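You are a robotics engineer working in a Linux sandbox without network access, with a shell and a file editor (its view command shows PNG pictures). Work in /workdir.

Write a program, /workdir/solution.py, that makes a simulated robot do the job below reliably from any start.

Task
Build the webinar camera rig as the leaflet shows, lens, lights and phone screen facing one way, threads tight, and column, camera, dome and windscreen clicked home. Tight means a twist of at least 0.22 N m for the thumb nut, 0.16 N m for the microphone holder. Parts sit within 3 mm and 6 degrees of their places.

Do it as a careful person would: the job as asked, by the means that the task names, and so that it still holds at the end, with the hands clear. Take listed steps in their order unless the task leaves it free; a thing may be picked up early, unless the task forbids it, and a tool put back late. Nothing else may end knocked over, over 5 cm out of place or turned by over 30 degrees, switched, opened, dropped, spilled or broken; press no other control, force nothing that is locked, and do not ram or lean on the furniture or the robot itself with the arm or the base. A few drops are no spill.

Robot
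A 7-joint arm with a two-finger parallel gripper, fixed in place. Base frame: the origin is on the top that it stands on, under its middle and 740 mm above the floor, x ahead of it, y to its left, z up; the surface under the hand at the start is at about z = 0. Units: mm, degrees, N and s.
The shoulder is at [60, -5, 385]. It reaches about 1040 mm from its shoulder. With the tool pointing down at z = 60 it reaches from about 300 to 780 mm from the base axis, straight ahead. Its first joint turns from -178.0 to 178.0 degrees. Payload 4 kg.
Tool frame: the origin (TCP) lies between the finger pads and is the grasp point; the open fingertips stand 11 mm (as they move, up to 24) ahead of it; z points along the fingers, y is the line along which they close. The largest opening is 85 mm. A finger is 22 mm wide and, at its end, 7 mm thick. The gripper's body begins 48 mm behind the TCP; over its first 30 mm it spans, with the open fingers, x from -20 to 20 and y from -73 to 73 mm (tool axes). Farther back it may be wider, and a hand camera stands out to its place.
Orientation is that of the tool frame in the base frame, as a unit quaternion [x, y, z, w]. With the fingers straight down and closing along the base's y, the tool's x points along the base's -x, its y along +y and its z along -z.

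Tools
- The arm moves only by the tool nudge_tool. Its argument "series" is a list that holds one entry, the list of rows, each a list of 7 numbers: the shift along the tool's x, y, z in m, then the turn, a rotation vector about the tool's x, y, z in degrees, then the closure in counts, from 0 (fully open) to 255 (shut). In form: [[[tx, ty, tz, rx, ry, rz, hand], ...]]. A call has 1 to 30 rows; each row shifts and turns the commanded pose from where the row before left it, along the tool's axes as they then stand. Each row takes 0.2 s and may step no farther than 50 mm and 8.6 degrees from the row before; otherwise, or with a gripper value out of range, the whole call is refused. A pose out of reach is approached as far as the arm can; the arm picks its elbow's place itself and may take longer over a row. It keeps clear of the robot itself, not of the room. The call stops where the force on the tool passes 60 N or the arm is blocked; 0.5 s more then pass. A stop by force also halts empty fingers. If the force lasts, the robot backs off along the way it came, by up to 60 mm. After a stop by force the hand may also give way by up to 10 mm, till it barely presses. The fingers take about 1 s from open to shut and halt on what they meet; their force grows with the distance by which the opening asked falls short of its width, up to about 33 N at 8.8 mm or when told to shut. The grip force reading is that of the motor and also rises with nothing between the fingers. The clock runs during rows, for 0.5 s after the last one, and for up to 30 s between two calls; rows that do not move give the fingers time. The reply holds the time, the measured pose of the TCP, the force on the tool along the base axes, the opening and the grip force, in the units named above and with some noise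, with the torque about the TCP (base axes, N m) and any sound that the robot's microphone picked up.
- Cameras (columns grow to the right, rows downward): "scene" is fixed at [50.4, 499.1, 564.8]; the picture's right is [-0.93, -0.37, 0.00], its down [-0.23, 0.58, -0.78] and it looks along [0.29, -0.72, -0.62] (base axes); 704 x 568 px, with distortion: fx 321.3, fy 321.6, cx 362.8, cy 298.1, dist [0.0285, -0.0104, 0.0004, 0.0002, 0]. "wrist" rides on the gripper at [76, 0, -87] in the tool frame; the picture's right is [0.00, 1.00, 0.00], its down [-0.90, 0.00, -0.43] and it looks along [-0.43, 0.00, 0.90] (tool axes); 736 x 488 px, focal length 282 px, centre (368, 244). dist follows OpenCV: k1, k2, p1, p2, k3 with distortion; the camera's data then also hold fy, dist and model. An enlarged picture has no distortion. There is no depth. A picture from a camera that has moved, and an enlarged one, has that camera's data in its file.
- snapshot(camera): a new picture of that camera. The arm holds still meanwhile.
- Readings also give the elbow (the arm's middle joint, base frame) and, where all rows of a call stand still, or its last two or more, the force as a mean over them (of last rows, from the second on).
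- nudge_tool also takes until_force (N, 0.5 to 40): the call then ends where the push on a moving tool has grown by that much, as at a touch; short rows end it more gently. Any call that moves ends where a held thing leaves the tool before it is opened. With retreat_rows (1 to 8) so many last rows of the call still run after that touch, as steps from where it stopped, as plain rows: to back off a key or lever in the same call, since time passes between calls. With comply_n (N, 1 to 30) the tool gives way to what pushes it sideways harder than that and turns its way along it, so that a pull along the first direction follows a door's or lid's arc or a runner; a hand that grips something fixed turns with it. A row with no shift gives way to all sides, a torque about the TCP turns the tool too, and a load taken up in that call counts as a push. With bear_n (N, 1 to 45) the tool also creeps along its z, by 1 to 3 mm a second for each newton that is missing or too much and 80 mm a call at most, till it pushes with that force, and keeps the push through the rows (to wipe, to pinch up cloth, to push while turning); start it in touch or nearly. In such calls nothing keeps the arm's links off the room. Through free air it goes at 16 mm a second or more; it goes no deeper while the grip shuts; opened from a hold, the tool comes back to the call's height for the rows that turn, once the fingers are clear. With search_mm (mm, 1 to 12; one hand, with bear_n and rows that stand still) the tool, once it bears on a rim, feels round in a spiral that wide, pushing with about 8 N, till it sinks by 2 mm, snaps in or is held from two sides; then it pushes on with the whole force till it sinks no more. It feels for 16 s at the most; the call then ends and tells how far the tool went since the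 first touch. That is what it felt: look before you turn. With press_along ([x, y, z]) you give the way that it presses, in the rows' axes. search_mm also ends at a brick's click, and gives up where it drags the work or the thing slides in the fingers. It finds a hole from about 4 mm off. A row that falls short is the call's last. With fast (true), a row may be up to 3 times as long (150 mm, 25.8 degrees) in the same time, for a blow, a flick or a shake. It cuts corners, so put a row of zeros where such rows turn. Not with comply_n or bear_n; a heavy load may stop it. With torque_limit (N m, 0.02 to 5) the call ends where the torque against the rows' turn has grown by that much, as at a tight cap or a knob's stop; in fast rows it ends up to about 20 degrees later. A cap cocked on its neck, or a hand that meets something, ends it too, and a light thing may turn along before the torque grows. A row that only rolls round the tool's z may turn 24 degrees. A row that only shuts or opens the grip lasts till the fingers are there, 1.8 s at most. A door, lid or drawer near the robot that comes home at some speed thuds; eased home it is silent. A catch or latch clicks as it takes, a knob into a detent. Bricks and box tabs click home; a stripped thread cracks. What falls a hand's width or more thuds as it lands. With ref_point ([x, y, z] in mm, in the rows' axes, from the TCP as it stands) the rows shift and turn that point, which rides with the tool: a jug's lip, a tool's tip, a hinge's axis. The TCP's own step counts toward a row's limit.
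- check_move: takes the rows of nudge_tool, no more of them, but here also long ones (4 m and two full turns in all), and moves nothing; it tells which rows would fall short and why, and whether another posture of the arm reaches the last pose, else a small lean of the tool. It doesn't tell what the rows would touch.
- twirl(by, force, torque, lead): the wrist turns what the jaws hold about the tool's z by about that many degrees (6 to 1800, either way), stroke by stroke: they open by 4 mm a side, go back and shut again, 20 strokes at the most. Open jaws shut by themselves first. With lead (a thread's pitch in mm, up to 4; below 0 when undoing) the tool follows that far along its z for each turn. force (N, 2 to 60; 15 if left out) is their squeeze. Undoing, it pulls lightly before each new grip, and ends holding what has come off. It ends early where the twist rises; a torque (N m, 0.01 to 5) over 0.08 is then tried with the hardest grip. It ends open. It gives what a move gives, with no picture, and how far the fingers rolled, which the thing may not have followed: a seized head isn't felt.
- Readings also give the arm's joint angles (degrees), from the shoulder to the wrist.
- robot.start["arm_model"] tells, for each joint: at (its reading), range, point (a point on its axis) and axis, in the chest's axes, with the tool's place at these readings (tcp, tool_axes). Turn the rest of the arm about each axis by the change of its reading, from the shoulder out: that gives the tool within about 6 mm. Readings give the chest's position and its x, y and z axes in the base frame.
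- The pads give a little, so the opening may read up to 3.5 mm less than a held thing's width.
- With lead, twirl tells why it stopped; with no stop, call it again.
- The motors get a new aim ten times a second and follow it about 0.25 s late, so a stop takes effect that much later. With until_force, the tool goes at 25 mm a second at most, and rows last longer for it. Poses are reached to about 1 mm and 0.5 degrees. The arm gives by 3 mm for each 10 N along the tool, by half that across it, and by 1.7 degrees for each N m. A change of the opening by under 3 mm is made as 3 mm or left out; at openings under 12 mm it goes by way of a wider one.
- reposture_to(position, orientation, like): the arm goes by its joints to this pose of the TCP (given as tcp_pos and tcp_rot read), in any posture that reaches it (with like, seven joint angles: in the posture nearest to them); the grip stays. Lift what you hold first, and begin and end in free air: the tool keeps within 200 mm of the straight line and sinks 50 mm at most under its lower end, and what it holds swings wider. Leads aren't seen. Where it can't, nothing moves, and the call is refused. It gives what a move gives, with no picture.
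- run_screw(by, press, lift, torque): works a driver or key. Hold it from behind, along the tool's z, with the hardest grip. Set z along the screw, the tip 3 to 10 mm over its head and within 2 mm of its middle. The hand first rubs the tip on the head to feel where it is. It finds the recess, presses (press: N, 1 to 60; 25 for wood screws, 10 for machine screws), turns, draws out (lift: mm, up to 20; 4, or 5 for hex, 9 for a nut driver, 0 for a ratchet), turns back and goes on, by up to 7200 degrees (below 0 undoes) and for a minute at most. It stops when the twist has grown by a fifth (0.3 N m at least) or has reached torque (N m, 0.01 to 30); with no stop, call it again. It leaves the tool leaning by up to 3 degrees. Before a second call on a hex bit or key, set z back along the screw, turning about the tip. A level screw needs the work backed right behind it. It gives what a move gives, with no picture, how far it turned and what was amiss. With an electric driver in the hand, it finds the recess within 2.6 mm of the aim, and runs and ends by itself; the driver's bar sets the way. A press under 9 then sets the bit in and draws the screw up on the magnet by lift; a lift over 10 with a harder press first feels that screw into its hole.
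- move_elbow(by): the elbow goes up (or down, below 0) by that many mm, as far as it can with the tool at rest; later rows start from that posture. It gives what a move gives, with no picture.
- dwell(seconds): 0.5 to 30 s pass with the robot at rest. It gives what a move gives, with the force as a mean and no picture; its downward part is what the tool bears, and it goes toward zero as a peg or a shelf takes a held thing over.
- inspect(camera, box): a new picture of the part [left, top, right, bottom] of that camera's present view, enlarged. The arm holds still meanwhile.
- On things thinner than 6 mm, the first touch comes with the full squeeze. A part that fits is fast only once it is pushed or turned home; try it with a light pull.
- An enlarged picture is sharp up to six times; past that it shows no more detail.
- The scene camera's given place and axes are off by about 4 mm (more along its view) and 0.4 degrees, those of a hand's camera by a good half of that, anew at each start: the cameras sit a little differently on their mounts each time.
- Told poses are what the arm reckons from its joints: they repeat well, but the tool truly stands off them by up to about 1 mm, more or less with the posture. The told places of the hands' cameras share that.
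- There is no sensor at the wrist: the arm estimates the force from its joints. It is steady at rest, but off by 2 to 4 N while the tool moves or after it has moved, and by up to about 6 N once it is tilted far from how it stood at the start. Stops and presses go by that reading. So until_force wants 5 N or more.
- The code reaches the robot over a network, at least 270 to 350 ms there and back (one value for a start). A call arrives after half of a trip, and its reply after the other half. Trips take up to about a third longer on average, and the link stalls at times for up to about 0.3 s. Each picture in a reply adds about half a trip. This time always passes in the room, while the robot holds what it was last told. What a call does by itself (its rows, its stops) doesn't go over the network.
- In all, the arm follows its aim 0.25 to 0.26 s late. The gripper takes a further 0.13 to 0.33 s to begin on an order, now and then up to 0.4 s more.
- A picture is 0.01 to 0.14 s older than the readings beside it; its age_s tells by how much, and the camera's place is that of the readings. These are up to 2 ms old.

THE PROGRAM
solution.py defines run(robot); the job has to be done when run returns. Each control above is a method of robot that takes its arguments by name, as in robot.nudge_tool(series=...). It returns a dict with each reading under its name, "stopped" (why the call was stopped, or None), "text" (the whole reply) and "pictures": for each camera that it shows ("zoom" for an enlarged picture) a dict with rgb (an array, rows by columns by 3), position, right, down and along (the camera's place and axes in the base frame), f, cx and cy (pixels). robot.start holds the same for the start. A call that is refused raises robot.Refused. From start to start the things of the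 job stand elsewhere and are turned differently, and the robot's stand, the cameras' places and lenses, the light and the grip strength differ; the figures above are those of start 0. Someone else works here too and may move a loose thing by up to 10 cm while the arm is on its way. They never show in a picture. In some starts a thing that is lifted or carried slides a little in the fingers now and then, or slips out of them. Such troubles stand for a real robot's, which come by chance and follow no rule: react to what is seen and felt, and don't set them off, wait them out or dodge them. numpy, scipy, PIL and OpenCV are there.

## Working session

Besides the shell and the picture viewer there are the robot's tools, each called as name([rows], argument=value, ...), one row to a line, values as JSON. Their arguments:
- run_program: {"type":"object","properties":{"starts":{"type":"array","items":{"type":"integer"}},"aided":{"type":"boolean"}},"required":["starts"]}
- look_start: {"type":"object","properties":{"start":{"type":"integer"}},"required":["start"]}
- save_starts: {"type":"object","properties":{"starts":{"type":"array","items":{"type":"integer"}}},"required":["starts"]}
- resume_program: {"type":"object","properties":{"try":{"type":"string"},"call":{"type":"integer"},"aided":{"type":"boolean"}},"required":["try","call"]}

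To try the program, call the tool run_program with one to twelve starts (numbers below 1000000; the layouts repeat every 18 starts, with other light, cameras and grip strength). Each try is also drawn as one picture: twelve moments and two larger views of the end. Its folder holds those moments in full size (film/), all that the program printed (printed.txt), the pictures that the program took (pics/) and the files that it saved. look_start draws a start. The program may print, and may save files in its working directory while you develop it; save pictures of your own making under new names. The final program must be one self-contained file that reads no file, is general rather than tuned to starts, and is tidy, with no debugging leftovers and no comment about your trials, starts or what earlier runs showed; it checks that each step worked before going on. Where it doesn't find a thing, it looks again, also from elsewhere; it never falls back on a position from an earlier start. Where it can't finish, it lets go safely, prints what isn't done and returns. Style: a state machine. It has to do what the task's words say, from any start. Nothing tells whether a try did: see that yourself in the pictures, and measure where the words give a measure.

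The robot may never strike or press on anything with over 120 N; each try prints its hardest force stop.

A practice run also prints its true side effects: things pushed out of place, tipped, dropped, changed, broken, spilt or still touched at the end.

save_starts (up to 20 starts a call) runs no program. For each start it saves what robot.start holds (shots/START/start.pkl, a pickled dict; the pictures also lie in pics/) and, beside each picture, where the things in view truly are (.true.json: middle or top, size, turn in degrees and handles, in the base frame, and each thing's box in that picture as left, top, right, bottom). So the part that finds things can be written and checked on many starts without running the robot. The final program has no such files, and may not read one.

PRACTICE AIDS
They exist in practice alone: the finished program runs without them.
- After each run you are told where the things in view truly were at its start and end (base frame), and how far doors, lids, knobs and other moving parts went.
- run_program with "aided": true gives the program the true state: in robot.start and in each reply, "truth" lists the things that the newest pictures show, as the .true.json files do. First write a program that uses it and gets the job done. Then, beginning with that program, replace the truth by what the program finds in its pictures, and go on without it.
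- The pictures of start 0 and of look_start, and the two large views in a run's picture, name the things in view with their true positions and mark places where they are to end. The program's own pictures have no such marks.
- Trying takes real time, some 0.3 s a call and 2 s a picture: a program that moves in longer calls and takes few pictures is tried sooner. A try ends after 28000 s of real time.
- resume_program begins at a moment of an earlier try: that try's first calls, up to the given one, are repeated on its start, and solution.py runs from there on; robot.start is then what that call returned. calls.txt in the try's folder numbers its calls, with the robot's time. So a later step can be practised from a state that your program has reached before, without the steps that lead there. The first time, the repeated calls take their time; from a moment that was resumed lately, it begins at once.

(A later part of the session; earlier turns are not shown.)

View /workdir/tmp/a.jpg

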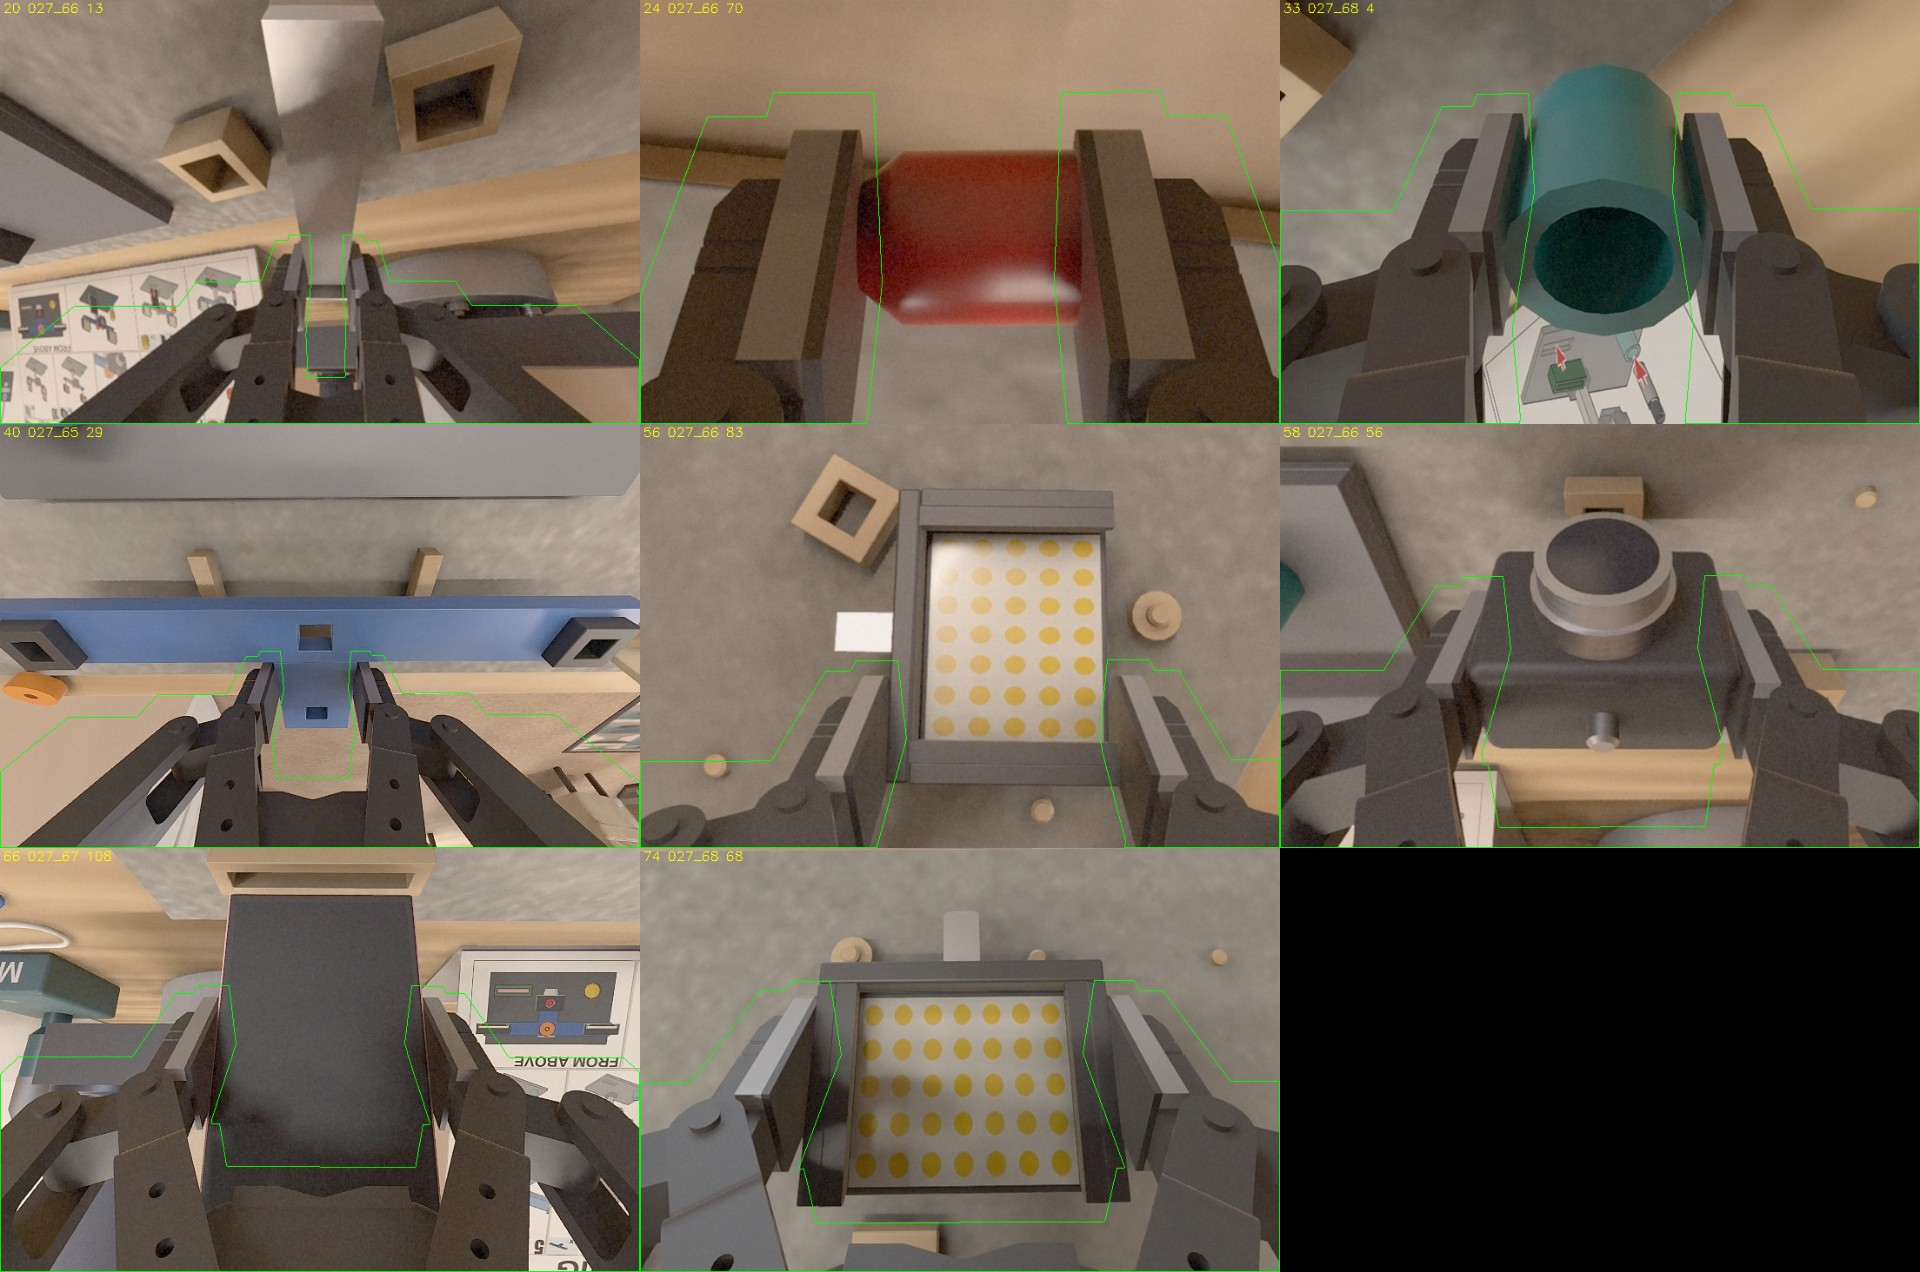

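```bash
cd /workdir && wc -l src/*.py && cat src/h_room.py src/i_motion.py
```

```text
   107 src/a_geometry.py
   270 src/b_solids.py
    64 src/c_parts.py
    52 src/d_hand.py
   313 src/e_views.py
   180 src/f_search.py
    96 src/g_arm.py
    73 src/h_room.py
   374 src/i_motion.py
   221 src/j_finding.py
   263 src/k_bench.py
   447 src/l_grasps.py
    35 src/m_steps.py
   407 src/n_builder.py
  2902 total
# -------------------------------------------------------------- clearances

STAND = Shape(Box((-95, 125), (-135, 220), (0, 112), "robot"), rod(36, 112, 900, "robot").at(-55, 170),
              rod(50, 112, 330, "robot").at(60, 0), gap=14, skin_gap=14)
MAT_RIM = gather(MAT.pieces[0].edges(3))[0]
MAT_RIM = MAT_RIM[MAT_RIM[:, 2] == BOARD_TOP]


@functools.lru_cache(200)
def hand_boxes(narrow, wide, sweep=0.0, padding=0.0):
    """The room that the hand takes at all openings in a range and on its way in, as middles and half sizes."""
    low = np.array([[box.low for box in finger_boxes(o) + BODY_BOXES] for o in (narrow, wide)]).min(0)
    high = np.array([[box.high for box in finger_boxes(o) + BODY_BOXES] for o in (narrow, wide)]).max(0)
    extra = padding * (high[:, 2:] < fingertip(wide) - 20)
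    low, high = low - extra - sweep * Z, high + extra
    return (low + high) / 2, (high - low) / 2


def box_gaps(points, boxes):
    middles, halves = boxes
    return np.max(np.abs(points[:, None] - middles) - halves, -1)


class Room:
    """What stands in the arm's way: the desk, the board and clouds of points on all else."""

    def __init__(self, board, things):
        self.to_board = inverse(board)
        clouds = [apply(T, shape.cloud) for shape, T in things]
        self.fixed = np.vstack(clouds) if clouds else np.zeros((0, 3))
        self.cloud = np.vstack([self.fixed, STAND.cloud, apply(board, MAT_RIM)])
        self.tall = self.fixed[self.fixed[:, 2] > 70][::3]

    def ground(self, points, border=0.0):
        local = apply(self.to_board, points)
        return BOARD_TOP * np.all(np.abs(local[..., :2]) < BOARD_HALF + border, -1)

    def room_gap(self, points, border=6.0):
        """How far points stay above the ground and within the space that belongs to the job."""
        local = apply(self.to_board, points)
        sideways = np.minimum(JOB_HALF_WIDTH - np.abs(local[..., 0]), JOB_BACK - local[..., 1])
        return np.minimum(points[..., 2] - self.ground(points, border), sideways).min(-1, initial=999)

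    def near(self, points, margin):
        low, high = points.min(0) - margin, points.max(0) + margin
        cloud = self.cloud[self.cloud[:, 2] > low[2]]
        return cloud[np.all((cloud > low) & (cloud < high), 1)]

    def hand_gaps(self, tools, boxes):
        """The hand's height over the ground, for many tool poses at once."""
        return self.room_gap(apply(tools, (boxes[0][:, None] + boxes[1][:, None] * CORNERS).reshape(-1, 3)), 1)

    def hand_gap(self, tool, boxes, enough=20):
        corners = apply(tool, (boxes[0][:, None] + boxes[1][:, None] * CORNERS).reshape(-1, 3))
        local = apply(inverse(tool), self.near(corners, enough))
        local = local[(local[:, 2] < 25 + enough) & ((np.abs(local[:, 0]) < 20 + enough) | (local[:, 2] < enough - 83))]
        return min(box_gaps(local, boxes).min(initial=enough), enough)

    def thing_gap(self, shape, T, enough=20):
        corners = apply(T, shape.box())
        local = apply(inverse(T), self.near(corners, enough))
        local = local[np.all((local > shape.low - enough) & (local < shape.high + enough), 1)]
        return min(shape.body.distance(local).min(initial=enough), enough)

    def arm_gap(self, joints):
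        """How far the upper arm and the forearm stay from things; joints as Kinematics.forward gives them."""
        gap = self.room_gap(joints[[3, 5]]) - 55
        for a, b in ((joints[1], joints[3]), (joints[3], joints[5])):
            share = np.clip((self.tall - a) @ (b - a) / ((b - a) @ (b - a)), 0, 1)
            gap = min(gap, np.linalg.norm(self.tall - a - share[:, None] * (b - a), axis=1).min(initial=999) - 55)
        return gap


# ------------------------------------------------------------------ motion

class Trouble(Exception):
    """A step didn't go as it should."""


class NoWay(Trouble):
    """The arm finds no way from where it is."""


class Refusal(Trouble):
    """The robot refused a call."""


WIDE_WAY, NARROW_WAY = 15.0, 7.0  # the gap that a way should keep, and that it must


def densify(waypoints, mm=25.0, degrees=7.0):
    path = []
    for A, B in zip(waypoints, waypoints[1:]):
        count = int(max(np.linalg.norm(B[:3, 3] - A[:3, 3]) / mm, turn_between(A, B) / degrees)) + 1
        path.extend(blend(A, B, np.arange(1, count + 1) / count))


def closure_for(opening):
    return int(np.clip(round(255 * (1 - opening / FULL_OPENING)), 0, 255))


class Arm:
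    """The robot's controls, in poses of the base frame."""

    def __init__(self, robot):
        self.robot, self.kin, self.mount = robot, Kinematics(robot.start), Mount()
        self.closure, self.load, self.sounds = 0, None, set()
        self.entered = self.wary = False
        self.note(robot.start)
        self.home = self.tool

    def note(self, reply):
        self.reply = reply
        self.tool = pose(Rotation.from_quat(reply["tcp_rot"]).as_matrix(), reply["tcp_pos"])
        self.q = np.array(reply["joint angles"], float)
        self.opening, self.force = reply["opening"], np.array(reply["ft_force"], float)
        return reply

    def call(self, control, **arguments):
        try:
            reply = getattr(self.robot, control)(**arguments)
        except self.robot.Refused as refusal:
            raise Refusal(f"{control} was refused: {refusal}") from None
        self.sounds.update(re.findall(r"\w+", " ".join(re.findall(r"heard: (.*)", reply["text"]))))
        if "tcp_pos" in reply:
            self.note(reply)
        if self.load and "left the tool" in (reply.get("stopped") or ""):
            raise Trouble("the part has left the fingers")
        return reply

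    def glide(self, path, **options):
        """Moves through the poses, one row each; ends early at a stop."""
        rows, before = [], self.tool
        for T in path:
            step = inverse(before) @ T
            rows.append([*(step[:3, 3] / 1000).tolist(),
                         *Rotation.from_matrix(step[:3, :3]).as_rotvec(degrees=True).tolist(), self.closure])
            before = T
        for first in range(0, len(rows), 30):
            if self.call("nudge_tool", series=[rows[first:first + 30]], **options)["stopped"]:
                break
        return self.reply

    def straight(self, *goals, mm=25.0, **options):
        return self.glide(densify([self.tool, *goals], mm), **options)

    def settle(self, goal, mm=0.3, degrees=0.35, tries=3):
        for _ in range(tries):
            if np.linalg.norm(goal[:3, 3] - self.tool[:3, 3]) < mm and turn_between(goal, self.tool) < degrees:
                break
            self.straight(goal)

    def pause(self):
        self.glide([self.tool] * 5)

    def grip(self, opening):
        self.closure = closure_for(opening)
        return self.glide([self.tool])

    def enter(self, tool):
        """Goes the last stretch to a pose among things, feeling its way at the end."""
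        self.entered = True
        self.straight(tool @ shift(z=-22))
        self.straight(tool, until_force=9)

    def leave(self):
        self.straight(self.tool @ BACK, mm=15)
        self.entered = False

    def twirl(self, torque):
        """Screws down what is between the fingers; gives the reason why that stopped, if any."""
        stop = self.call("twirl", by=1800, force=20, torque=torque, lead=THREAD_PITCH)["stopped"]
        self.closure = closure_for(self.opening)
        return stop or ""

    def bear(self, newtons, rows=8, **options):
        """Presses straight down."""
        return self.glide([self.tool] * rows, bear_n=newtons, press_along=(-self.tool[2, :3]).tolist(), **options)

    def ease_off(self):
        """Takes the load off the tool, so that it doesn't spring forward when it lets go."""
        load = self.force[2]
        if load > 3:
            self.straight(moved(self.tool, 0.25 * (load - 2) * Z))

    def gaps(self, room, tools, postures=None):
        """How far the hand, its load and, if its postures are given, the arm stay from everything."""
        boxes = hand_boxes(round(self.opening), round(self.opening))
        gaps = room.hand_gaps(tools, boxes)
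        for k, tool in enumerate(tools):
            gaps[k] = min(gaps[k], room.hand_gap(tool, boxes))
            if postures is not None:
                gaps[k] = min(gaps[k], room.arm_gap(self.kin.forward(postures[k])[1]))
            if self.load:
                shape, T = self.load[0], tool @ self.load[1]
                gaps[k] = min(gaps[k], room.thing_gap(shape, T), room.room_gap(apply(T, shape.cloud[::3])))
        return gaps

    def width(self, room, tools, postures):
        """The least gap on a path, but for its ends, where it is enough that the gap widens."""
        def narrowest():
            steps = np.linalg.norm(np.diff(tools[:, :2, 3], axis=0), axis=1) + 2 * turn_between(tools[1:], tools[:-1])
            way = np.r_[0, np.cumsum(steps)]
            needed = np.minimum(min(gaps[0], 3) - 1 + 0.12 * way, min(gaps[-1], 3) - 1 + 0.12 * (way[-1] - way))
            return gaps[gaps < needed].min(initial=WIDE_WAY)

        gaps = self.gaps(room, tools, postures)
        tight = np.flatnonzero(gaps[1:] + gaps[:-1] < 27)
        if len(tight) and narrowest() > NARROW_WAY:
            finer = np.concatenate([blend(tools[k], tools[k + 1], (0.25, 0.5, 0.75)) for k in tight])
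            places = np.repeat(tight + 1, 3)
            tools, gaps = np.insert(tools, places, finer, 0), np.insert(gaps, places, self.gaps(room, finer))
        return narrowest()

    def gate(self, tool, room):
        """The pose, drawn back along the fingers as far as it takes for the way up to be free."""
        for back in (0, 40, 80, 120):
            gaps = self.gaps(room, pose(None, np.arange(0, 230, 15)[:, None] * Z) @ tool @ shift(z=-back))
            if gaps.min() > min(gaps[0] - 2, 12):
                return tool @ shift(z=-back) if back else tool
        return tool

    def raised(self, tool, height, righting):
        """The pose, lifted to a height, turned downward by some degrees and drawn in as far as the arm's reach asks."""
        down = swing(tool[:3, 2], -Z) * min(1, righting / (angle(tool[:3, 2], -Z) + 1e-6))
        T = moved(turned_about(tool, tool[:3, 3], down), max(0, height - tool[2, 3]) * Z)
        wrist = T[:3, 3] - self.kin.hand * T[:3, 2] - self.kin.shoulder
        reach = max(self.kin.upper + self.kin.fore - 15, np.linalg.norm(wrist - T[:3, 3] + tool[:3, 3]))
        excess = np.linalg.norm(wrist[:2]) - np.sqrt(max(reach ** 2 - wrist[2] ** 2, 1))
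        return moved(T, -max(excess, 0) * unit(wrist * (1, 1, 0)))

    def crossing(self, start, end, q_end):
        """A straight way between two poses on which the tool turns as it would going by the joints."""
        count = int(max(np.abs(q_end - self.q).max() / 7, np.linalg.norm(end[:3, 3] - start[:3, 3]) / 40)) + 1
        shares = np.linspace(0, 1, count + 1)
        path = np.array([self.kin.forward(self.q + s * (q_end - self.q))[0] for s in shares])
        path[:, :3, :3] = blend(np.eye(4), end @ inverse(path[-1]), shares)[:, :3, :3] @ path[:, :3, :3]
        path[:, :3, 3] = start[:3, 3] + shares[:, None] * (end[:3, 3] - start[:3, 3])
        return list(path[1:])

    def ends(self, goal, then):
        """Postures at the goal from which the path `then` can be followed, the handiest first."""
        postures, costs = (a[0] for a in self.kin.postures(goal[None]))
        costs = costs + np.abs(postures - self.q).max(1) / 150
        found = []
        for k in np.argsort(costs)[:np.isfinite(costs).sum()]:
            path = self.kin.follow(postures[k], [goal, *then])
            if path is not None:
                found.append(path[0])
            if len(found) == 3:
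                break
        return found

    def ways(self, goal, room, then, floor, ends):
        """Ways to a pose, the simpler and lower first: the tool's poses, the postures, how to go, and to which end."""
        gates = [(self.gate(self.tool, room), self.gate(goal, room))]
        if gates[0][0] is not self.tool or gates[0][1] is not goal:
            gates.append((self.tool, goal))
        lowest = max(min(self.tool[2, 3], goal[2, 3]), floor)
        heights = [lowest] + [h for h in range(70, 480, 40) if h > lowest + 15]
        tilt = max(angle(T[:3, 2], -Z) for T in (self.tool, goal))
        rightings = [degrees for degrees in (0, 30, 70) if degrees < tilt + 15]
        for by, righting, end, (first, last), height in itertools.product(
                (self.way_by_rows, self.way_by_joints), rightings, range(len(ends)), gates, heights):
            up = [self.tool, first, self.raised(first, height, righting)]
            down = [self.raised(last, height, righting), last, goal]
            if way := by(up, down, ends[end], then):
                yield *way, end

    def travel(self, goal, room, then=(), floor=0):
        """Goes to a pose, in a posture that also serves the path `then`: by the first wide way, else by the widest."""
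        ends = self.ends(goal, then)
        while True:
            widest, go, taken = NARROW_WAY, None, None
            for tools, postures, going, end in self.ways(goal, room, then, floor, ends):
                width = self.width(room, tools, postures)
                if width > widest + (go is not None):
                    widest, go, taken = width, going, end
                if widest > WIDE_WAY - 1:
                    break
            if go is None:
                return False
            if go():
                break
            del ends[taken]
        self.wary = bool(self.reply["stopped"]) or np.linalg.norm(goal[:3, 3] - self.tool[:3, 3]) > 6
        if self.wary:
            raise Trouble(f"the arm fell short on its way ({self.reply['stopped']})")
        return True

    def withdraw(self, room):
        """Goes back to where the arm began, high over everything."""
        for _ in range(3):
            if self.travel(self.home, room, floor=OVER_ALL_PARTS):
                break
            self.straight(self.raised(self.tool @ shift(z=-15), self.tool[2, 3] + 40, 15), until_force=8)

    def caution(self):
        """After a knock the next way is gone by feel."""
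        return {"until_force": 14} if self.wary else {}

    def way_by_rows(self, up, down, q_end, then):
        path = densify([*up, *self.crossing(up[-1], down[0], q_end), *down[1:]])
        path = np.concatenate([up[:1], path])
        postures = self.kin.follow(self.q, [*path, *then])
        if postures is None or np.abs(postures[:, 2]).max() > max(abs(self.q[2]), abs(q_end[2])) + 35:
            return None
        bend = np.abs(postures[:, 5])
        if bend.min() < min(10, bend[0] - 1, bend[-1] - 1):
            return None

        def go():
            rows = thinned(path, 35, 7) if self.load else thinned(path, 48, 8.4)
            return self.glide([*rows, down[-1], down[-1]], **self.caution())

        return path, postures, go

    def way_by_joints(self, up, down, q_end, then):
        out, into = (np.concatenate([stretch[:1], densify(stretch)]) for stretch in (up, down))
        rising, falling = self.kin.follow(self.q, out), self.kin.follow(q_end, into[::-1])
        if rising is None or falling is None:
            return None
        between = np.linspace(rising[-1], falling[-1], int(np.abs(falling[-1] - rising[-1]).max() / 4) + 2)
        tools = np.array([self.kin.forward(q)[0] for q in between])
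        if tools[:, 2, 3].min() < min(up[-1][2, 3], down[0][2, 3]) - 40:
            return None

        def go():
            if np.allclose(up[-1], self.tool) or not self.straight(*up[1:], mm=35, **self.caution())["stopped"]:
                if not self.reposture([*tools[:-1], down[0]], between):
                    return False
            return self.reply["stopped"] or self.straight(*down[1:], down[-1], down[-1], mm=35, **self.caution())

        return np.concatenate([out, tools, into]), np.concatenate([rising, between, falling[::-1]]), go

    def reposture(self, tools, postures):
        """Goes along a way by the joints, in stages if the robot won't go it at once; tells whether it would."""
        try:
            self.call("reposture_to", position=tools[-1][:3, 3].tolist(), like=postures[-1].tolist(),
                      orientation=Rotation.from_matrix(tools[-1][:3, :3]).as_quat().tolist())
        except Refusal:
            half = len(tools) // 2
            return half > 4 and self.reposture(tools[:half + 1], postures[:half + 1]) and (
                self.reply["stopped"] or self.reposture(tools[half:], postures[half:]))
        return True

    def view_from(self, tool):
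        """A view without a picture, to tell what the hand camera would see."""
        eye = tool @ EYE
        blank = dict(self.robot.start["pictures"]["wrist"], position=eye[:3, 3], right=eye[:3, 0], down=eye[:3, 1],
                     along=eye[:3, 2])
        return View(blank, tool, self.opening, self.mount)

    def photograph(self, points=None, tiles=1):
        """A picture; if points are given an enlarged one of these, joined from up to so many tiles."""
        if points is None:
            return View(self.call("snapshot", camera="wrist")["pictures"]["wrist"], self.tool, self.opening, self.mount)
        whole = self.view_from(self.tool)
        pixels = np.clip(whole.project(points)[0], 0, whole.size)
        low, high = pixels.min(0), pixels.max(0)
        grids = [np.array(g) for g in itertools.product((1, 2, 3), repeat=2) if g[0] * g[1] <= tiles]
        zooms = [min(6.0, *(whole.size * (0.92 * g + 0.08) / np.maximum(high - low, 1))) for g in grids]
        best = int(np.argmax([zoom - 0.05 * g.prod() for zoom, g in zip(zooms, grids)]))
        grid, size = grids[best], np.minimum(np.ceil(whole.size / zooms[best]), whole.size)
        extent = np.minimum(size * (0.92 * grid + 0.08), whole.size)
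        corner = np.clip((low + high - extent) / 2, 0, whole.size - extent)
        pictures = []
        for cell in itertools.product(*map(range, grid)):
            at = np.floor(corner + (extent - size) * cell / np.maximum(grid - 1, 1))
            reply = self.call("inspect", camera="wrist", box=[int(v) for v in (*at, *(at + size))])
            pictures.append(reply["pictures"]["zoom"])
        return View(joined(pictures), self.tool, self.opening, self.mount)


def thinned(path, mm, degrees):
    """The path after its first pose, in rows that are as long as is allowed."""
    steps = np.maximum(np.linalg.norm(np.diff(path[:, :3, 3], axis=0), axis=1) / mm,
                       turn_between(path[1:], path[:-1]) / degrees)
    way = np.r_[0, np.cumsum(steps + 1e-6)]
    rows = []
    for mark in np.linspace(0, way[-1], int(way[-1]) + 2)[1:]:
        k = min(np.searchsorted(way, mark), len(way) - 1)
        rows.append(blend(path[k - 1], path[k], [(mark - way[k - 1]) / (way[k] - way[k - 1])])[0])
    return rows


def joined(pictures):
    """One picture from overlapping tiles, their exposures evened out."""
    if len(pictures) == 1:
        return pictures[0]
    centres = np.array([(p["cx"], p["cy"]) for p in pictures])
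    height, width = pictures[0]["rgb"].shape[:2]
    size = tuple(int(v) for v in np.ptp(centres, axis=0) + (width, height))
    feather = np.minimum.outer(*(np.minimum(np.arange(n), np.arange(n)[::-1]) + 0.01 for n in (height, width)))
    total, weights = np.zeros((size[1], size[0], 3), np.float32), np.zeros(size[::-1], np.float32)
    for picture, centre in zip(pictures, centres):
        place = np.column_stack([np.eye(2), centres.max(0) - centre])
        tile = cv2.warpAffine(picture["rgb"].astype(np.float32), place, size, borderMode=cv2.BORDER_REPLICATE)
        weight = cv2.warpAffine(feather.astype(np.float32), place, size)
        both = (weight > 1) & (weights > 1)
        if both.any():
            tile *= np.median((total[both] / weights[both, None] + 1) / (tile[both] + 1), axis=0)
        total += tile * weight[..., None]
        weights += weight
    rgb = np.clip(total / np.maximum(weights, 1e-6)[..., None], 0, 255)
    return dict(pictures[0], rgb=rgb, cx=centres[:, 0].max(), cy=centres[:, 1].max())


def downward_tools(arm, room, point):
    """Tool poses that point straight down at a point, the handiest first."""
    tools = pose(None, point) @ turn(Z, np.arange(0, 360, 15)) @ turn(Y, 180)
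    postures, costs = arm.kin.postures(tools)
    costs = np.min(costs + np.abs(postures - arm.q).max(2) / 150, 1)
    boxes = hand_boxes(round(arm.opening), round(arm.opening), sweep=STAND_OFF)
    gaps = np.array([room.hand_gap(tool, boxes, 10) for tool in tools])
    costs += 8 * np.square(1 - gaps / 10)
    return tools[np.argsort(costs)[:min(np.isfinite(costs).sum(), 6)]]


def choose_vantage(arm, room, points, distance, earlier=(), steepest=50):
    """Tool poses from which the hand camera sees the points, and from another side than before."""
    target, rays = points.mean(0), sphere_points(260)
    rays = rays[angle(rays, -Z) < steepest]
    aim = unit(np.array([0, -0.3, 1]))
    eyes = np.array([turned_about(pose(None, target), target, swing(aim, ray)) for ray in rays])
    eyes = (eyes[:, None] @ turn(aim, np.arange(0, 360, 20)) @ pose(None, -distance * aim)).reshape(-1, 4, 4)
    tools = eyes @ inverse(EYE)
    postures, costs = arm.kin.postures(tools)
    costs = costs + np.abs(postures - arm.q).max(2) / 90 + turn_between(tools, arm.tool)[:, None] / 120
    sight = unit(eyes[:, :3, 3] - target)
    cost = costs.min(1) + np.square(angle(sight, Z) / (45 if earlier else 22))
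    cost += np.square(angle(tools[:, :3, 2], -Z) / 70)
    for eye in earlier:
        cost += 8 * np.square(np.maximum(1 - angle(sight, eye - target) / 48, 0))
    blank = arm.view_from(inverse(EYE))
    pixels = blank.project(apply(inverse(eyes), (points[:, None] + points).reshape(-1, 3) / 2))[0]
    cost += 25 * (1 - np.mean(blank.in_frame(pixels) * sample(blank.free, pixels), 1))
    for k in np.argsort(cost)[:min(np.isfinite(cost).sum(), 200)]:
        clear_from = min(np.linalg.norm(points - target, axis=1).max() + 25, 0.9 * distance)
        line = target + np.linspace(clear_from, distance, 16)[:, None] * sight[k]
        if np.linalg.norm(room.near(line, 25)[::4, None] - line, axis=2).min(initial=99) < 16:
            continue
        if arm.gaps(room, tools[k:k + 1], postures[k, [costs[k].argmin()]])[0] >= 18:
            yield tools[k]
```

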